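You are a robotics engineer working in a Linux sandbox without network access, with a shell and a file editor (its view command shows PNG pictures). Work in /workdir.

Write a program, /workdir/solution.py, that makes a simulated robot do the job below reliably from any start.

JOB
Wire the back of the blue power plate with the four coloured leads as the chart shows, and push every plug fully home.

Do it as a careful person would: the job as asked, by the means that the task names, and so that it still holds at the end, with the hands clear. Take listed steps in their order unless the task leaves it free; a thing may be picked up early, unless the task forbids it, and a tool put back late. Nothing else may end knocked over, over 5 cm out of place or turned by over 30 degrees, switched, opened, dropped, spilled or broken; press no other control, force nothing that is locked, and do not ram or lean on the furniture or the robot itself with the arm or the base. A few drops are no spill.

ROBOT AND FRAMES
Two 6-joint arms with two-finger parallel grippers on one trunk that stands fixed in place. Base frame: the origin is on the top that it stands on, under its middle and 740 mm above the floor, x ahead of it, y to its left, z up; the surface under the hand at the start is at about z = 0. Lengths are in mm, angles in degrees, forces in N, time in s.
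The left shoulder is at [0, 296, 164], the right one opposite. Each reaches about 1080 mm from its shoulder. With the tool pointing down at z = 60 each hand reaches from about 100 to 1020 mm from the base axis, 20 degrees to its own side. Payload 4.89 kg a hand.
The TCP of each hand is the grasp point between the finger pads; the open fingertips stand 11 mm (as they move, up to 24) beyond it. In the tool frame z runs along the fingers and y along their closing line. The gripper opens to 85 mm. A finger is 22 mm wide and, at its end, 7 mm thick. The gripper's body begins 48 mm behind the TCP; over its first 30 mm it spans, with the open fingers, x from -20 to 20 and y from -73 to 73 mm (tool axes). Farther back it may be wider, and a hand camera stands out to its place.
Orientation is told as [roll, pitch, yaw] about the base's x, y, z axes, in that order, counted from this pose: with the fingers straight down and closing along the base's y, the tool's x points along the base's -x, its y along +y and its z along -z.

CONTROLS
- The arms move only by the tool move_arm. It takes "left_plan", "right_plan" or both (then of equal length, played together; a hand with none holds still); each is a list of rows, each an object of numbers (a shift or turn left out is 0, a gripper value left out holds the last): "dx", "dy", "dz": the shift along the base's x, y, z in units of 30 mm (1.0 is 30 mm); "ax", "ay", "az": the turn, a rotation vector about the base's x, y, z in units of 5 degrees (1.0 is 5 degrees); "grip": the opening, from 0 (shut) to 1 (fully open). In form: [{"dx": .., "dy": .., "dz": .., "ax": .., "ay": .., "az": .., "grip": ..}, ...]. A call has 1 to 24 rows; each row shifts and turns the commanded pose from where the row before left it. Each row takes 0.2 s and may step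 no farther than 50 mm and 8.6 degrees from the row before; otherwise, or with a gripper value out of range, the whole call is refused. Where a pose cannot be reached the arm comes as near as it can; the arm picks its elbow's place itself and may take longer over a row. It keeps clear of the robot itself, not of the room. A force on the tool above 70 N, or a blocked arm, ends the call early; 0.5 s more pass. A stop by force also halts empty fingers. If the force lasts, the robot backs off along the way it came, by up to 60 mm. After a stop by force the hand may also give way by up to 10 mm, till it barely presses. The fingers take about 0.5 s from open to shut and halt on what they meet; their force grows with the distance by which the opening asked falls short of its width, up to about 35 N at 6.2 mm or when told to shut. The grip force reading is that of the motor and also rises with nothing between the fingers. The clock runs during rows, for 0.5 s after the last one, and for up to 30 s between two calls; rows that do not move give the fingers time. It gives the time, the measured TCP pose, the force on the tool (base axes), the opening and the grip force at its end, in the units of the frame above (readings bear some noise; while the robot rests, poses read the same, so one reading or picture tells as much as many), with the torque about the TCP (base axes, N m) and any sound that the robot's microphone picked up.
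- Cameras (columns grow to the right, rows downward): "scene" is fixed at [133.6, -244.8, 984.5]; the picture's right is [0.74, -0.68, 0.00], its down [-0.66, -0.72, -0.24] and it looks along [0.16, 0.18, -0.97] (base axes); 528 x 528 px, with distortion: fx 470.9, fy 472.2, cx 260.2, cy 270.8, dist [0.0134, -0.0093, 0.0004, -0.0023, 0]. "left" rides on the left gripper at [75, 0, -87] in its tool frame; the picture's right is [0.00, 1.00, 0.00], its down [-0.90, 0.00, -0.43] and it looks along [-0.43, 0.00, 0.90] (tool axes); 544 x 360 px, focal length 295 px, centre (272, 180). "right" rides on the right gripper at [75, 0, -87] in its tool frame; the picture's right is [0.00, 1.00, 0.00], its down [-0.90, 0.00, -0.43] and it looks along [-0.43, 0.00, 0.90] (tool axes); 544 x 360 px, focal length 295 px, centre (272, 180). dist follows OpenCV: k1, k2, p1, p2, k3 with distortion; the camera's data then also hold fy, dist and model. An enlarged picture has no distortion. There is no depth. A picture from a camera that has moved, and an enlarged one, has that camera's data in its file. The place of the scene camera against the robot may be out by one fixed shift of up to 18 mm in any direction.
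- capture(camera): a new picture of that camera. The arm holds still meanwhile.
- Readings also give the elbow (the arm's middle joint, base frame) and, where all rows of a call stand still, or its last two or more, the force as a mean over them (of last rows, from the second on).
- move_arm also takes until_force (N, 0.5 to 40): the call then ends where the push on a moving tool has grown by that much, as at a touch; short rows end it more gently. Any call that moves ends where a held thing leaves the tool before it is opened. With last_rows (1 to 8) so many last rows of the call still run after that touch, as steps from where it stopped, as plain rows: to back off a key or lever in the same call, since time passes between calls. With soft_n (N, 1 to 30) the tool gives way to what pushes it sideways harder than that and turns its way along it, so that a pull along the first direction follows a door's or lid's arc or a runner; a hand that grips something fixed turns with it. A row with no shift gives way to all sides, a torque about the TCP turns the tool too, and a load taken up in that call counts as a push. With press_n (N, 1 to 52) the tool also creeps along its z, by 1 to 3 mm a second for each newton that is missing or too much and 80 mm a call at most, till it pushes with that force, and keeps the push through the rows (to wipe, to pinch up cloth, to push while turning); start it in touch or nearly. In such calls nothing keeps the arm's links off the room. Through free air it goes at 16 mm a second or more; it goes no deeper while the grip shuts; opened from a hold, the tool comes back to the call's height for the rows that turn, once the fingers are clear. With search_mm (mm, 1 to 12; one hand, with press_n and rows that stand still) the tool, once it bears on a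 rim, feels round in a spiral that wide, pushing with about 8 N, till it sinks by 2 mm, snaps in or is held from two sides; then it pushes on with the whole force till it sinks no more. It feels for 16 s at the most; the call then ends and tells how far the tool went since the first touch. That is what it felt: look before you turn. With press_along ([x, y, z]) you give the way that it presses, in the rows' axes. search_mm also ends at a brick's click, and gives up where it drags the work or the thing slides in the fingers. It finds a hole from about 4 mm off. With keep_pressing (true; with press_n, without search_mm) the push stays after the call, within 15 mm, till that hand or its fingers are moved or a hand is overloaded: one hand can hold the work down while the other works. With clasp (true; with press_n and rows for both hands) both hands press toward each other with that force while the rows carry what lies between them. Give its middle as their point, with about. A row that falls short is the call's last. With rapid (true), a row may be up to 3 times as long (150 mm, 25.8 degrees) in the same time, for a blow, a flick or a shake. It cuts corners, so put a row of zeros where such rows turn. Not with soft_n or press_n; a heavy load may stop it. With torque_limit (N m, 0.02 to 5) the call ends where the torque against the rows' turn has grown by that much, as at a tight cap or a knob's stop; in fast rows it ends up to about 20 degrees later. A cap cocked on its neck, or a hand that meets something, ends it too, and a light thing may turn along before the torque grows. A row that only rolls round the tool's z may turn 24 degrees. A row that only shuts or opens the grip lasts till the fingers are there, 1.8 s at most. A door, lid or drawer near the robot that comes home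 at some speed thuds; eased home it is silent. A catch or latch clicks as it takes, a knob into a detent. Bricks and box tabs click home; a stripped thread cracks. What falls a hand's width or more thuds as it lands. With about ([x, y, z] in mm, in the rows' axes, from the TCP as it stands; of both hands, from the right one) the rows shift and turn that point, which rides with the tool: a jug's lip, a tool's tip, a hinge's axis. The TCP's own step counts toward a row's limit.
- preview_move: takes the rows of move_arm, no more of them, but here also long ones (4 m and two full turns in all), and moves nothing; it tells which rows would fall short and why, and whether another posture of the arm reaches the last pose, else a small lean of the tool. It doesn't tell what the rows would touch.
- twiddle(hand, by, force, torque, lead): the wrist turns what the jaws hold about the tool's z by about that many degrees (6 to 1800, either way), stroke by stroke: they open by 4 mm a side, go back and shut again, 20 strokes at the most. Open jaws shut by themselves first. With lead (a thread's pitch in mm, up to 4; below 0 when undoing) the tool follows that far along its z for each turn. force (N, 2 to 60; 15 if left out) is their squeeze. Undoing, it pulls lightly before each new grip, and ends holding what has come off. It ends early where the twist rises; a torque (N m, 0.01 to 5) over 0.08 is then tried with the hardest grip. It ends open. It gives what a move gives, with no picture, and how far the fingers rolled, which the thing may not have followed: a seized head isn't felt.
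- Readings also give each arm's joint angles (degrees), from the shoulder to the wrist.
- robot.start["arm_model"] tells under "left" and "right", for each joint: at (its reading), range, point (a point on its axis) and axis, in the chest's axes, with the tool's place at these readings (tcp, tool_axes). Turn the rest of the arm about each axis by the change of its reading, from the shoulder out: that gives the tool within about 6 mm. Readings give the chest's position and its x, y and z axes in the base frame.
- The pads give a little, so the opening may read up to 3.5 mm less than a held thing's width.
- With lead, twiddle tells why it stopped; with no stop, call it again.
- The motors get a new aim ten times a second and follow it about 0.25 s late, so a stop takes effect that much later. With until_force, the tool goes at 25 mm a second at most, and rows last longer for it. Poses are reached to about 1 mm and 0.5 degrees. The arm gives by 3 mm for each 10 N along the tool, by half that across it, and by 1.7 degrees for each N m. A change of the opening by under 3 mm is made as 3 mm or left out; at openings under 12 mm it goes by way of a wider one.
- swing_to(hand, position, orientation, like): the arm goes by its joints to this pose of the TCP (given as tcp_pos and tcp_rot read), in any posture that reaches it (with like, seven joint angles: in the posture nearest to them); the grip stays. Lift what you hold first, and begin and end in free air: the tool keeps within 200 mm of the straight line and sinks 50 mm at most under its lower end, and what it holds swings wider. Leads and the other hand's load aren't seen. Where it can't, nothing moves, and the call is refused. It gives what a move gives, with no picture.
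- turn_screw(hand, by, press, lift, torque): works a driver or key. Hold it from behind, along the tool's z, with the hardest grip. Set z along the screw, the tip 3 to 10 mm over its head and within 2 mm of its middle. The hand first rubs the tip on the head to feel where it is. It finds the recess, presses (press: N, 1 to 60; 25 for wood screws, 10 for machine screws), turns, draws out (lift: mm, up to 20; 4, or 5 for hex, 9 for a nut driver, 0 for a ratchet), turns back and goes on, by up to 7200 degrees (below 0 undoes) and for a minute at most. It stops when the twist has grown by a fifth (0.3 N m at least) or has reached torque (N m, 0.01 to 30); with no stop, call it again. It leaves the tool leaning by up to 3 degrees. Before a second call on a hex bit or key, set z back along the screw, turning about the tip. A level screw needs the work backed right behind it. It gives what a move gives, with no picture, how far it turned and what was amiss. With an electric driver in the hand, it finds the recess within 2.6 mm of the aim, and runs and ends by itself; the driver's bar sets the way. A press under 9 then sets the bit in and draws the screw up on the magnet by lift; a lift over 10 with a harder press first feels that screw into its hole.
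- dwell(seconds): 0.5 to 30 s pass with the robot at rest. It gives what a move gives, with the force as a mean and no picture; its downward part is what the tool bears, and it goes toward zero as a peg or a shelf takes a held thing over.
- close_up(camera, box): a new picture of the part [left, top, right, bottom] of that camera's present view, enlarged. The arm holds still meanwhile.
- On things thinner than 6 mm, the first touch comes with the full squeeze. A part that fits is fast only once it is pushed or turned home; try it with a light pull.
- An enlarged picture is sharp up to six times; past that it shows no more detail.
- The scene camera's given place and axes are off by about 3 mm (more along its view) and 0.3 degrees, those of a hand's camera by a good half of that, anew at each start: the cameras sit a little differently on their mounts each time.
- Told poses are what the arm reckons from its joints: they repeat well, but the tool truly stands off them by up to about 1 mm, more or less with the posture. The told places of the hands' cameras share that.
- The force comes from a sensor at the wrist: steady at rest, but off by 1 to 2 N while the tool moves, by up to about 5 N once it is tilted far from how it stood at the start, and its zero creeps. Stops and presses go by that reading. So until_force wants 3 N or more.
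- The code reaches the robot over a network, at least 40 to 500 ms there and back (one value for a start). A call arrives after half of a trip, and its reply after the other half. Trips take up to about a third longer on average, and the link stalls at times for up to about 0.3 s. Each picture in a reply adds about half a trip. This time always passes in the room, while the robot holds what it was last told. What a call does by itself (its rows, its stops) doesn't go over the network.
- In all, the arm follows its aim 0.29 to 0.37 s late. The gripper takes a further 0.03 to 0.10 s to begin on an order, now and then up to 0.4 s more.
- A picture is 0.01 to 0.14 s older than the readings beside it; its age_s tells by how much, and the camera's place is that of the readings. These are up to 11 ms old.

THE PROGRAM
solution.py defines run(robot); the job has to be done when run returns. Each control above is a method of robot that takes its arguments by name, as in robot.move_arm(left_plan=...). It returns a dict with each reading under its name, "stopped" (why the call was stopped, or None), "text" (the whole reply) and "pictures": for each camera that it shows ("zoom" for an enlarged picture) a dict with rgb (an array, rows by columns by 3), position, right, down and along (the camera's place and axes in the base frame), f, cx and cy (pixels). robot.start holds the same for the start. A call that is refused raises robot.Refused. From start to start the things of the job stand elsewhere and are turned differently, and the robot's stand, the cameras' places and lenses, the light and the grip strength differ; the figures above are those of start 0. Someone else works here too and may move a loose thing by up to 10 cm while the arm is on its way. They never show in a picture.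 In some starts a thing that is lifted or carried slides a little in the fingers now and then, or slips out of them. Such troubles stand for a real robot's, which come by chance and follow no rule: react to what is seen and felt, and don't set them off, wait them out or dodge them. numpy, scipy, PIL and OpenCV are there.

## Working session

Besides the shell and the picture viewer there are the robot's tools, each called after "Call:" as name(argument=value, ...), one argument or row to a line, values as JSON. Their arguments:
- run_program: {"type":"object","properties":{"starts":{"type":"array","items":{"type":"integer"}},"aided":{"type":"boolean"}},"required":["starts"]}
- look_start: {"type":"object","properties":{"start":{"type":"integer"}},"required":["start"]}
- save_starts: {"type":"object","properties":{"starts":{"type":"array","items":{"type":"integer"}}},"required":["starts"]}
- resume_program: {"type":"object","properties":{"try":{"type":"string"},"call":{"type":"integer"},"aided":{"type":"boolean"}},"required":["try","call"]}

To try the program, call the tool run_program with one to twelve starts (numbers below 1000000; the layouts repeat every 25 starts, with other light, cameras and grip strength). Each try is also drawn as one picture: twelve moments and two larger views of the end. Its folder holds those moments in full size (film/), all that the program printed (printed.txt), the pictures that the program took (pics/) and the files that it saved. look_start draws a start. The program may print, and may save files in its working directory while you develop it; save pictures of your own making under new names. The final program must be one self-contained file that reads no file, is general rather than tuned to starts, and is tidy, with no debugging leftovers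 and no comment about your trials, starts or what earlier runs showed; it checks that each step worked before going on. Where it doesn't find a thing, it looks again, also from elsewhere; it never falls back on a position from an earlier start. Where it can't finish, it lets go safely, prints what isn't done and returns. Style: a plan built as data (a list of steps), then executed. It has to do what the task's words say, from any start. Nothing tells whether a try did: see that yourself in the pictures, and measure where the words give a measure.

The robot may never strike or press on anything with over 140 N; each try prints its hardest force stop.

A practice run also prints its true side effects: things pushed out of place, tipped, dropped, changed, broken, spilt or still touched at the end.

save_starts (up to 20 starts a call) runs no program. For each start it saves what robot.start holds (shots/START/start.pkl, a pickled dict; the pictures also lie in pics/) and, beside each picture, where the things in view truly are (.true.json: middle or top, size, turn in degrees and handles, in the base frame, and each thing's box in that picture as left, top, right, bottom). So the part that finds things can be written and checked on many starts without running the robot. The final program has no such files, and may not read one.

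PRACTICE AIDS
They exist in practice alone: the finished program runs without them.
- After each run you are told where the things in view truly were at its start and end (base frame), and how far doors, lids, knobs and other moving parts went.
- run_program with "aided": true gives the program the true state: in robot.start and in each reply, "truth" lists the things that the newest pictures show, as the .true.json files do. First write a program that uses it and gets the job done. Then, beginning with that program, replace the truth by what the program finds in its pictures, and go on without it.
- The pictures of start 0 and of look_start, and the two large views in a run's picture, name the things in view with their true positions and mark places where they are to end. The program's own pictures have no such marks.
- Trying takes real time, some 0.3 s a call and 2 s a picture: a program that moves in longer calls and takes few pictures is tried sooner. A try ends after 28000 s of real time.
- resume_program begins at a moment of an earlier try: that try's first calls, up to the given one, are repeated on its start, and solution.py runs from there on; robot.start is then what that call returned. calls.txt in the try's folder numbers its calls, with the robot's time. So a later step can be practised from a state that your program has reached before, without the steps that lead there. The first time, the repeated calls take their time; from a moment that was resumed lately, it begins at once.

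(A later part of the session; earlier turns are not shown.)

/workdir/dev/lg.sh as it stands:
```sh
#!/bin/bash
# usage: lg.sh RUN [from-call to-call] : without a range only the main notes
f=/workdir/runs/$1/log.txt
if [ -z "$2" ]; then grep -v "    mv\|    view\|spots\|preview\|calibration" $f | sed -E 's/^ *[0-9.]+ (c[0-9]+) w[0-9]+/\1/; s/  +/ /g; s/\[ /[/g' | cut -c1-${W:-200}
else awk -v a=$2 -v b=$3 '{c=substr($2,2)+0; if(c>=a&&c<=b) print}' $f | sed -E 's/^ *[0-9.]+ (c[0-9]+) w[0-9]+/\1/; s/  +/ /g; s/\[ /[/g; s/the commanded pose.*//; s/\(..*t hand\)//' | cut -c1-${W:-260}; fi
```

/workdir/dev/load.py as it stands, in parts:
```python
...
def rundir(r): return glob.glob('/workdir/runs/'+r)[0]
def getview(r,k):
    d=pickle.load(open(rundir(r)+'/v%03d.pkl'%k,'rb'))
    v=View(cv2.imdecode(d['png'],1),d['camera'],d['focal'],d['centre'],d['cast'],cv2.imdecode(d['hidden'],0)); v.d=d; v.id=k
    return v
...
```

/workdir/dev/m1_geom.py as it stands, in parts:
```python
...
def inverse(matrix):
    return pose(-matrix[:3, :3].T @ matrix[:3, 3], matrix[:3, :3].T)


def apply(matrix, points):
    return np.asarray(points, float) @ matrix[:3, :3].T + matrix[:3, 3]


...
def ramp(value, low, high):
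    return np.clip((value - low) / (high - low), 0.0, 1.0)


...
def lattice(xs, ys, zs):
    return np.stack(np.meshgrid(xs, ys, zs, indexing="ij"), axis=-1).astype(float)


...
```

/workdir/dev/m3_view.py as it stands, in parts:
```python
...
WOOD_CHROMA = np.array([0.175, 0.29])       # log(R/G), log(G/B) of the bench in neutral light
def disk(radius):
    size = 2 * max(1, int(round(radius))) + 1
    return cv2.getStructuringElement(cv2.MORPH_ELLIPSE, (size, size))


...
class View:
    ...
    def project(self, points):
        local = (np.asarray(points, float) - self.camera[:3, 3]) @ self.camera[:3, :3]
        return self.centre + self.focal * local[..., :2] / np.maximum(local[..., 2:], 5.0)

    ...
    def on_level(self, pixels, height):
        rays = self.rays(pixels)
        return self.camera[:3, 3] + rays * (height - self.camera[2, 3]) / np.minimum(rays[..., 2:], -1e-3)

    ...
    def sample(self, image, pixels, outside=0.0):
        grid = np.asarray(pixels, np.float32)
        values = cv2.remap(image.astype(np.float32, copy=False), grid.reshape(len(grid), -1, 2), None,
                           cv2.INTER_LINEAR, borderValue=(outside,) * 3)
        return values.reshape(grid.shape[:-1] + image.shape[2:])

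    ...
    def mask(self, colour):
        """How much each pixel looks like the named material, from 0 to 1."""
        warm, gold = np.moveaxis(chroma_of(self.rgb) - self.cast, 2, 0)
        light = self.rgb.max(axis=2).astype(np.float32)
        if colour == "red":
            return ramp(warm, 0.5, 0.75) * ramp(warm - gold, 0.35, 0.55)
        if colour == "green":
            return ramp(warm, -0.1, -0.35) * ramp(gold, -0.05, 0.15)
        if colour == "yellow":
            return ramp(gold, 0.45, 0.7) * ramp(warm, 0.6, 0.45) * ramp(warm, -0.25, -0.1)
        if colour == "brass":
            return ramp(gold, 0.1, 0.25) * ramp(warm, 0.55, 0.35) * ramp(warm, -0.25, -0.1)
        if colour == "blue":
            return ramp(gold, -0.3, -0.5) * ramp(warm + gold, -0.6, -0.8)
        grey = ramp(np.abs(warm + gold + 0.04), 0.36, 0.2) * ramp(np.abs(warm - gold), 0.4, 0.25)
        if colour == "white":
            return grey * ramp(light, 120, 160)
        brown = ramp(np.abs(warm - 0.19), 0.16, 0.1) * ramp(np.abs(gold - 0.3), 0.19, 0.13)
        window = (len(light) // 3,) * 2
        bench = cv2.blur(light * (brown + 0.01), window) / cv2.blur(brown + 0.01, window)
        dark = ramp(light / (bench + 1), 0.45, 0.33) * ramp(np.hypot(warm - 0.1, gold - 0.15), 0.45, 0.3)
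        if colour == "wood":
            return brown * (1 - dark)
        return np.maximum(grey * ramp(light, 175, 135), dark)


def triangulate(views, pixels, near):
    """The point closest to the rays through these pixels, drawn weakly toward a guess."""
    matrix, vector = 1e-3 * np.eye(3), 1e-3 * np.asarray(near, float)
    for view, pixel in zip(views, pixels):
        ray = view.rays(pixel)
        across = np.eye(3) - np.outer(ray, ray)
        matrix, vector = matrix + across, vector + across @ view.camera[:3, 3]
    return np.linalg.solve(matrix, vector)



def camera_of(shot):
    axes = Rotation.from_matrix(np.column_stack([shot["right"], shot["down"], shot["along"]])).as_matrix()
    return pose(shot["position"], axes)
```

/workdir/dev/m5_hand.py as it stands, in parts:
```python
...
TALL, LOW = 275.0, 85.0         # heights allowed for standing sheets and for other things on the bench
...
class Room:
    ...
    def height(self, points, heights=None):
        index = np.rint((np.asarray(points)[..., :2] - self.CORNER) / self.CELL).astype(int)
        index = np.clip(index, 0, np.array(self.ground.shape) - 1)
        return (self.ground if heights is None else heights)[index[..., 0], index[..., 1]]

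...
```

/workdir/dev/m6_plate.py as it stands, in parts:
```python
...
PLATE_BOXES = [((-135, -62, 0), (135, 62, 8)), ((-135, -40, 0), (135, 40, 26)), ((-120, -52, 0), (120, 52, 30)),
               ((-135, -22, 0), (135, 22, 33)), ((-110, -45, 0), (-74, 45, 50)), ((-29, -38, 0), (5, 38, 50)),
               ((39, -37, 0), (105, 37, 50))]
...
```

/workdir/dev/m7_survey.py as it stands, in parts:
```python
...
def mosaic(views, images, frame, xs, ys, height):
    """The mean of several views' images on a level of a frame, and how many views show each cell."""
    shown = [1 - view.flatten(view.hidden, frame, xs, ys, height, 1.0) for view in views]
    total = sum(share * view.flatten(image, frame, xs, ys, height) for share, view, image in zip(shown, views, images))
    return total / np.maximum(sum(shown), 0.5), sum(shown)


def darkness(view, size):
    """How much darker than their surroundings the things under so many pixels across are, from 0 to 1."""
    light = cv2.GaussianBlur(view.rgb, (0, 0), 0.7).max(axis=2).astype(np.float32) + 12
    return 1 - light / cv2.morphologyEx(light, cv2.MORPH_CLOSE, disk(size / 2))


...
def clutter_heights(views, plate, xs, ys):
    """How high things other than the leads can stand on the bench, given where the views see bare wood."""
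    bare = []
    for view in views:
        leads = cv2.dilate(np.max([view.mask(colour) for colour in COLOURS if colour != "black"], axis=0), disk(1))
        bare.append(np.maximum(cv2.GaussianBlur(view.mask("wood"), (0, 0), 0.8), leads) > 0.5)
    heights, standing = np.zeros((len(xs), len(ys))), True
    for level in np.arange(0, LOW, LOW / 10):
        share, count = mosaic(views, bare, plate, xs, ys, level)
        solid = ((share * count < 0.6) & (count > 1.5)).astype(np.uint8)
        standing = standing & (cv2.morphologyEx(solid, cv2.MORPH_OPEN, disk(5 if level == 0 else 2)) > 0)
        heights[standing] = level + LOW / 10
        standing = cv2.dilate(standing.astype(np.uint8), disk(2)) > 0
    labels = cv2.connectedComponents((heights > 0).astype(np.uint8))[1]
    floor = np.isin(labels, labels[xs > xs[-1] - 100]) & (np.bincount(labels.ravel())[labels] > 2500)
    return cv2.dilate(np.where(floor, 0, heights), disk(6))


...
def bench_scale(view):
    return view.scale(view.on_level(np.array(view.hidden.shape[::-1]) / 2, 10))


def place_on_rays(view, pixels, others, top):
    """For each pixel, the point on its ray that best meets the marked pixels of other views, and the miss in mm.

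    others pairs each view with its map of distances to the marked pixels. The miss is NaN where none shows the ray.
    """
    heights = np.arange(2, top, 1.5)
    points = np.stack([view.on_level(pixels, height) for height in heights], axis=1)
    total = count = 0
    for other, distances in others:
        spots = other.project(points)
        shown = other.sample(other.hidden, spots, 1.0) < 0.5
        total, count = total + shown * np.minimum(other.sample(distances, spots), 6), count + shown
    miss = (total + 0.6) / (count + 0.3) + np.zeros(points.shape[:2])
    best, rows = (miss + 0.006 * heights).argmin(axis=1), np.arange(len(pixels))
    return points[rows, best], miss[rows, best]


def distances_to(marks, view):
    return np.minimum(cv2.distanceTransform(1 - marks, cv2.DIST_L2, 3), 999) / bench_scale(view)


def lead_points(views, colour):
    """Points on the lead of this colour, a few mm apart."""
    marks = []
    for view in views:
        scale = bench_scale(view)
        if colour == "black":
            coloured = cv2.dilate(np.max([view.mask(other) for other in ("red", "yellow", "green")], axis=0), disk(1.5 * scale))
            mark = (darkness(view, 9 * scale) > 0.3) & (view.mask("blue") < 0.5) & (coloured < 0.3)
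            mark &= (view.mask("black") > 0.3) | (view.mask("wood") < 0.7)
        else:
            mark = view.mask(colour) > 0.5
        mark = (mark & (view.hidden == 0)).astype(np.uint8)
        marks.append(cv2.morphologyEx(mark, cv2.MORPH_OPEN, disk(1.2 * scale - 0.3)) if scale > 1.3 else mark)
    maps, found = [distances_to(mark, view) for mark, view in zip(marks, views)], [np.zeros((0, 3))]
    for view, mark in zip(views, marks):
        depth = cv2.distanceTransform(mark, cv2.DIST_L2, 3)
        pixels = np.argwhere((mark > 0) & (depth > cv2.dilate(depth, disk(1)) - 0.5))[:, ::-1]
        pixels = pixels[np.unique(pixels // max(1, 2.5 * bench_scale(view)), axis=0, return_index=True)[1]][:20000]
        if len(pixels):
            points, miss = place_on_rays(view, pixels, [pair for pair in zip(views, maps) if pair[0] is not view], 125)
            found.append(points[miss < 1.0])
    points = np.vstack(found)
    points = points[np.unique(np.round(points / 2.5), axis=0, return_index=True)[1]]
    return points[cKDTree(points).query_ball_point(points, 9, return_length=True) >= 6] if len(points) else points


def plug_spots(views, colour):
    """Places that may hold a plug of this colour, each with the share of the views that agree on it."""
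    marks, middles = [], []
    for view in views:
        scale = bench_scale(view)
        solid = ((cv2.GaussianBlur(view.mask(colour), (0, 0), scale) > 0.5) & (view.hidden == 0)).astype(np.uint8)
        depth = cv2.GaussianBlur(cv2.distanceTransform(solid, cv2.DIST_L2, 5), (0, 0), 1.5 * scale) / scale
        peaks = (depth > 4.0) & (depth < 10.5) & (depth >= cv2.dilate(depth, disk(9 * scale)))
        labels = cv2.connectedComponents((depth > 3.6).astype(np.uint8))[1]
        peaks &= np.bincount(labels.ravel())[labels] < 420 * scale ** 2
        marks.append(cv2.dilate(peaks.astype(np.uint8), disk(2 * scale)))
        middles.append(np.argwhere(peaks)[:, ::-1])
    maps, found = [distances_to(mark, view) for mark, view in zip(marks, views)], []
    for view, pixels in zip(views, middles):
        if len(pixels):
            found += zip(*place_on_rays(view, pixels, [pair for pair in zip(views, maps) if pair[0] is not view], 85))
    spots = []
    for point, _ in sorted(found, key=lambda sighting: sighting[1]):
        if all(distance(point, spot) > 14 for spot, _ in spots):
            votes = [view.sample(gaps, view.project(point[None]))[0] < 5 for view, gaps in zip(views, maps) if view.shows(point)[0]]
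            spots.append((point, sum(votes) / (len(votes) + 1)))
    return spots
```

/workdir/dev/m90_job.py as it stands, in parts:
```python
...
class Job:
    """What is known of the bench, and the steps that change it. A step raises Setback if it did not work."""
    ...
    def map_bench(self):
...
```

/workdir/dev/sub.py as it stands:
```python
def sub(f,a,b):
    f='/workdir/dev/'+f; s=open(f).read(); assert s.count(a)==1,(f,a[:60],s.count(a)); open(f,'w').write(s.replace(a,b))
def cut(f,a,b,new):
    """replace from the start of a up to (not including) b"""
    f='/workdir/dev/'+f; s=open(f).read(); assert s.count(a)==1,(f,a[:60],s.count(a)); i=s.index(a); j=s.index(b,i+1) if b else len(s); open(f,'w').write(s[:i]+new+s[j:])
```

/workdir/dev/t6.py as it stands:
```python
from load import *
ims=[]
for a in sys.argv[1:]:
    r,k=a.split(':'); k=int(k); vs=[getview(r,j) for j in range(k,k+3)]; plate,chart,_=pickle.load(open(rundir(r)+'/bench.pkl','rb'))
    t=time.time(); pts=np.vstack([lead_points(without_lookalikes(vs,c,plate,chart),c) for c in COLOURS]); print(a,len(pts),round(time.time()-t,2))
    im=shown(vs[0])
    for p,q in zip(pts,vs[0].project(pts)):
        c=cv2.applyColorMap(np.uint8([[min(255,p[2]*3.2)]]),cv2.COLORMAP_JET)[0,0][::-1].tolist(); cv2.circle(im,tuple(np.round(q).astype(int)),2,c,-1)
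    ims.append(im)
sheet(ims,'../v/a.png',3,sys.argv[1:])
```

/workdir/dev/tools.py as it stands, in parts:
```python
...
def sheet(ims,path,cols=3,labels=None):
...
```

View /workdir/v/a.png

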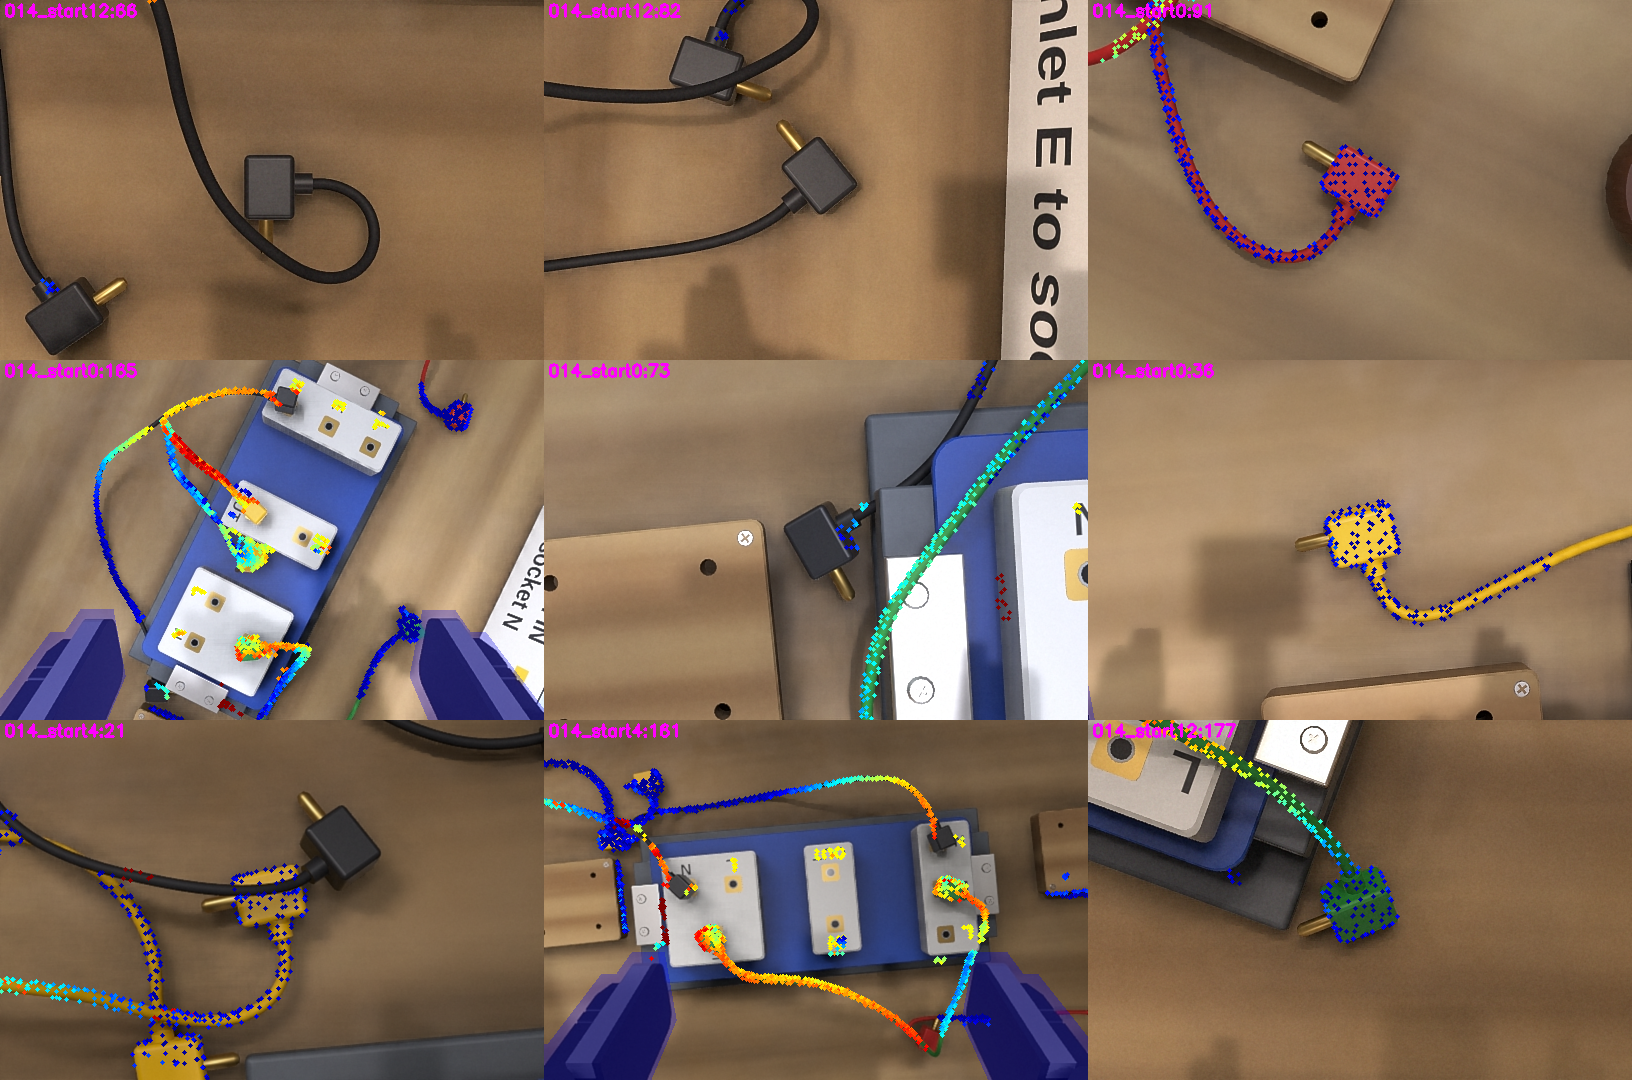

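```bash
cd /workdir/dev && python3 - <<'E'
from sub import *
cut('m3_view.py','''        grey = ramp(np.abs(warm + gold + 0.04)''','def triangulate(','''        if colour == "white":
            return ramp(np.abs(warm + gold + 0.04), 0.36, 0.2) * ramp(np.abs(warm - gold), 0.4, 0.25) * ramp(light, 120, 160)
        small = cv2.resize(self.rgb.max(axis=2), None, fx=30 / len(light), fy=30 / len(light), interpolation=cv2.INTER_AREA)
        gloom = np.log((cv2.resize(cv2.medianBlur(small, 19), light.shape[::-1]) + np.float32(4)) / (light + 4))
        pallor = WOOD_CHROMA.sum() - warm - gold
        black = (ramp(np.maximum(gloom, 0) / 0.95 + pallor / 0.3, 0.8, 1.2) * ramp(light, 175, 135)
                 * ramp(pallor, 0.95, 0.75) * ramp(np.abs(warm - gold), 0.45, 0.3))
        if colour == "wood":
            return ramp(np.abs(warm - 0.19), 0.16, 0.1) * ramp(np.abs(gold - 0.3), 0.19, 0.13) * (1 - black)
        return black


''')
sub('m3_view.py','''vector)



def camera_of''','''vector)


def camera_of''')
cut('m7_survey.py','def lead_points(','def plug_spots(','''def cord_pixels(view, colour):
    """Marks for the pixels that show a cord of this colour, and pixels a few mm apart along its middle."""
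    scale = bench_scale(view)
    share = view.mask(colour)
    if colour == "black":
        share = ramp(darkness(view, 9 * scale), 0.2, 0.45) * ramp(cv2.GaussianBlur(share, (0, 0), 0.7 * scale), 0.1, 0.4)
    marks = ((cv2.GaussianBlur(share, (0, 0), 0.4 * scale) > 0.5) & (view.hidden == 0)).astype(np.uint8)
    depth = cv2.GaussianBlur(cv2.distanceTransform(marks, cv2.DIST_L2, 5), (0, 0), 0.4 * scale)
    pixels = np.argwhere((depth > 0.9 * scale) & (depth > cv2.dilate(depth, np.ones((3, 3))) - 0.3))[:, ::-1]
    return marks, pixels[np.unique(pixels // (1.5 * scale), axis=0, return_index=True)[1]][:20000]


def cord_points(views, colour, plate):
    """Points on the lead of this colour, about 3 mm apart."""
    marks, middles = zip(*(cord_pixels(view, colour) for view in views))
    maps, found = [distances_to(mark, view) for mark, view in zip(marks, views)], [np.zeros((0, 3))]
    for view, pixels in zip(views, middles):
        if len(pixels):
            points, miss = place_on_rays(view, pixels, [pair for pair in zip(views, maps) if pair[0] is not view], 125)
            found.append(points[miss < 0.5])
    points = np.vstack(found)
    if colour == "black":
        local = apply(inverse(plate), points)
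        printed = [np.all((local > np.subtract(low, 2)) & (local < np.add(high, (2, 2, 1.2))), axis=1) for low, high in PLATE_BOXES]
        points = points[~np.any(printed, axis=0)]
    kept, tree = np.ones(len(points), bool), cKDTree(points)
    for first, second in sorted(tree.query_pairs(2.5)):
        kept[second] &= not kept[first]
    points = points[kept]
    return points[cKDTree(points).query_ball_point(points, 12, return_length=True) >= 4]


''')
cut('m7_survey.py','def place_on_rays(','def cord_pixels(','''def place_on_rays(view, pixels, others, top):
    """For each pixel, the point on its ray that best meets the marked pixels of other views, and the miss in mm.

    others pairs each view with its map of distances to the marked pixels.
    """
    heights = np.arange(1, top, 1.0)
    points = np.stack([view.on_level(pixels, height) for height in heights], axis=1)
    total = count = 0
    for other, distances in others:
        spots = other.project(points)
        shown = other.sample(other.hidden, spots, 1.0) < 0.5
        total, count = total + shown * np.minimum(other.sample(distances, spots), 6), count + shown
    miss = (total + 0.6) / (count + 0.3) + np.zeros(points.shape[:2])
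    best, rows = (miss + 0.004 * heights).argmin(axis=1), np.arange(len(pixels))
    return points[rows, best], miss[rows, best]


def distances_to(marks, view):
    """For each pixel, how far it lies from the marked ones in mm; a little below zero inside them."""
    outside, inside = (cv2.distanceTransform(part, cv2.DIST_L2, 5) for part in (1 - marks, marks))
    return np.minimum(outside, 999) / bench_scale(view) - np.minimum(inside, 1.5 * bench_scale(view)) / bench_scale(view)


''')
E
sed -i 's/lead_points(without_lookalikes(vs,c,plate,chart),c)/cord_points(without_lookalikes(vs,c,plate,chart),c,plate)/' t6.py
python3 t6.py 014_start12:66 014_start12:82 014_start0:91 014_start0:165 014_start0:73 014_start12:180 014_start4:21 014_start4:161 014_start12:177
```

```text
014_start12:66 86 0.24
014_start12:82 76 0.23
014_start0:91 65 0.22
014_start0:165 372 0.21
014_start0:73 63 0.22
014_start12:180 311 0.21
014_start4:21 164 0.23
014_start4:161 414 0.23
014_start12:177 31 0.22
```

View /workdir/v/a.png

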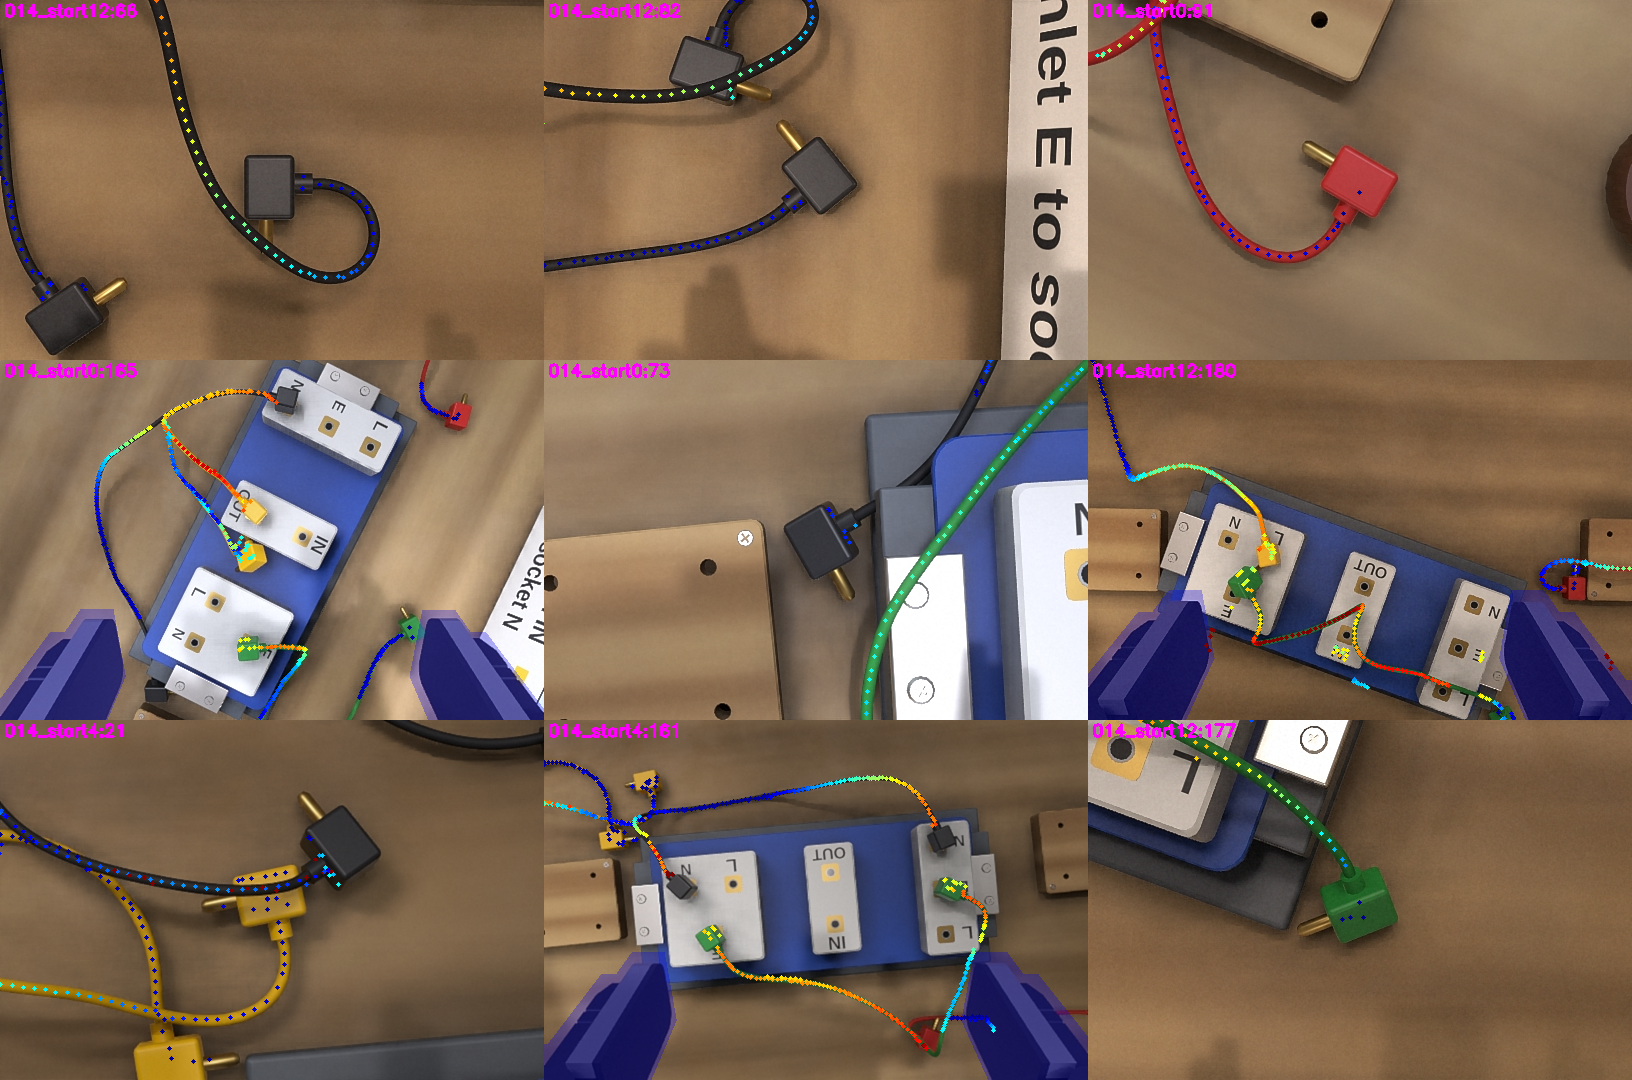

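```bash
cd /workdir/dev && cat > t7.py <<'E'
from load import *
ims=[]
for r in sys.argv[1:]:
    plate,chart,H=pickle.load(open(rundir(r)+'/bench.pkl','rb')); H=H.astype(float)
    import re; L=open(rundir(r)+'/log.txt').read(); ids=[int(x) for x in re.findall(r'view (\d+)',L.split('STEP map the bench')[1].split('STEP')[0])][:6]
    views=[getview(r,k) for k in ids]
    class R: start=pickle.load(open('../shots/0/start.pkl','rb'))
    J=Job(R); J.plate=plate; J.overview=lambda:views; J.map_bench(); H=J.room.bench
    xs,ys=np.arange(-520,520,2.),np.arange(-340,260,2.)
    im=np.dstack([mosaic(views,[v.rgb[...,k] for v in views],plate,xs,ys,5)[0] for k in range(3)]).astype(np.uint8)
    Hs=J.room.height(apply(plate,lattice(xs,ys,[0])[:,:,0]),H)
    im=cv2.resize(im.transpose(1,0,2)[::-1],None,fx=1.05,fy=1.05); Hs=cv2.resize(Hs.T[::-1],None,fx=1.05,fy=1.05,interpolation=0)
    for lv,c in ((1,(255,255,255)),(30,(255,160,0)),(60,(255,0,255))): cv2.drawContours(im,cv2.findContours((Hs>lv).astype(np.uint8),cv2.RETR_LIST,cv2.CHAIN_APPROX_NONE)[0],-1,c)
    ims.append(im)
sheet(ims,'../v/a.png',3,sys.argv[1:])
E
python3 t7.py 014_start0 014_start4 014_start12; for r in 4 12; do ./lg.sh 014_start$r | grep "examine.*\(red\|yellow\)" | awk '!s[$6 int($13/9)]++' | cut -c1-150|head -6; done
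```

```text
c52 examine [21, 22, 23] yellow 0.84 [0.85 0.84 0.8 0.86] at [123.9 -105.5 5.6] pin [0.99 0.11 0. ] boot [-0.11 0.99 0. ]
c219 examine [94, 95, 96] red 0.89 [0.96 0.9 0.64 0.97] at [-79.6 118.9 5.1] pin [-0.44 -0.9 0. ] boot [0.9 -0.44 0.04]
c54 examine [21, 22, 23] yellow 0.9 [0.98 0.87 0.7 0.99] at [265.9 -56.8 5.6] pin [0.99 0.16 0.02] boot [-0.16 0.99 0. ]
c264 examine [106, 107, 108] red 0.83 [0.92 0.8 0.51 0.99] at [-304.8 37.7 5.3] pin [0.99 0.11 0.01] boot [-0.11 0.99 -0.01]
```

View /workdir/v/a.png

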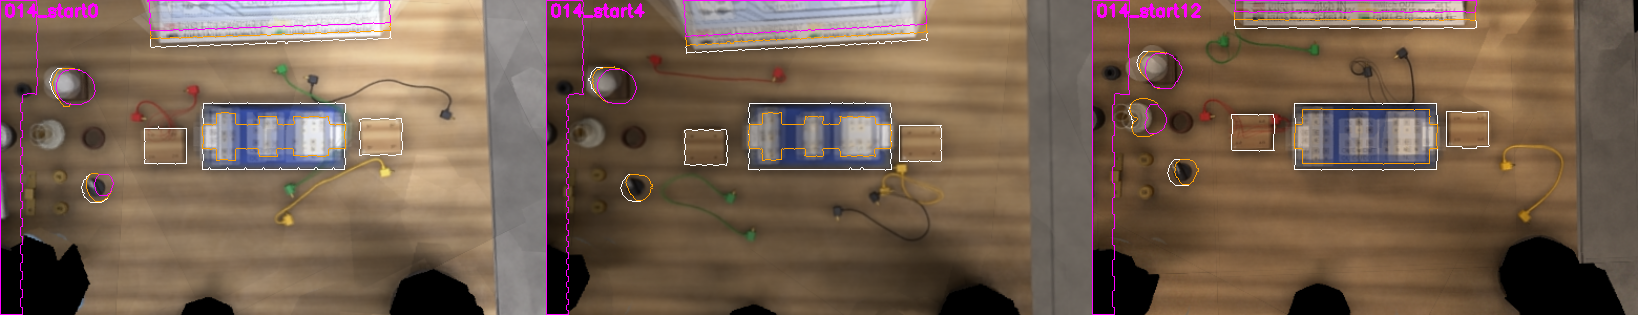

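```bash
cd /workdir/dev && python3 - <<'E'
from sub import *
cut('m7_survey.py','''    bare = []
''','''    labels = cv2.connectedComponents((heights''','''    bare = []
    for view in views:
        wood = cv2.GaussianBlur(view.mask("wood"), (0, 0), 0.8) * (darkness(view, 55 * bench_scale(view)) < 0.4)
        leads = cv2.dilate(np.maximum(view.mask("red"), view.mask("green")), disk(2))
        bare.append(cv2.morphologyEx((np.maximum(wood, leads - 0.3) > 0.5).astype(np.uint8), cv2.MORPH_OPEN, disk(2)))
    heights, standing = np.zeros((len(xs), len(ys))), True
    for level in np.arange(0, LOW, LOW / 10):
        share, count = mosaic(views, bare, plate, xs, ys, level)
        solid = ((share * count < 0.6) & (count > 1.5)).astype(np.uint8)
        standing = standing & (cv2.morphologyEx(solid, cv2.MORPH_OPEN, disk(6 if level == 0 else 3)) > 0)
        heights[standing] = level + LOW / 10
        standing = cv2.dilate(standing.astype(np.uint8), disk(1)) > 0
''')
E
python3 t7.py 014_start0 014_start4 014_start12
```

```text
(no output)
```

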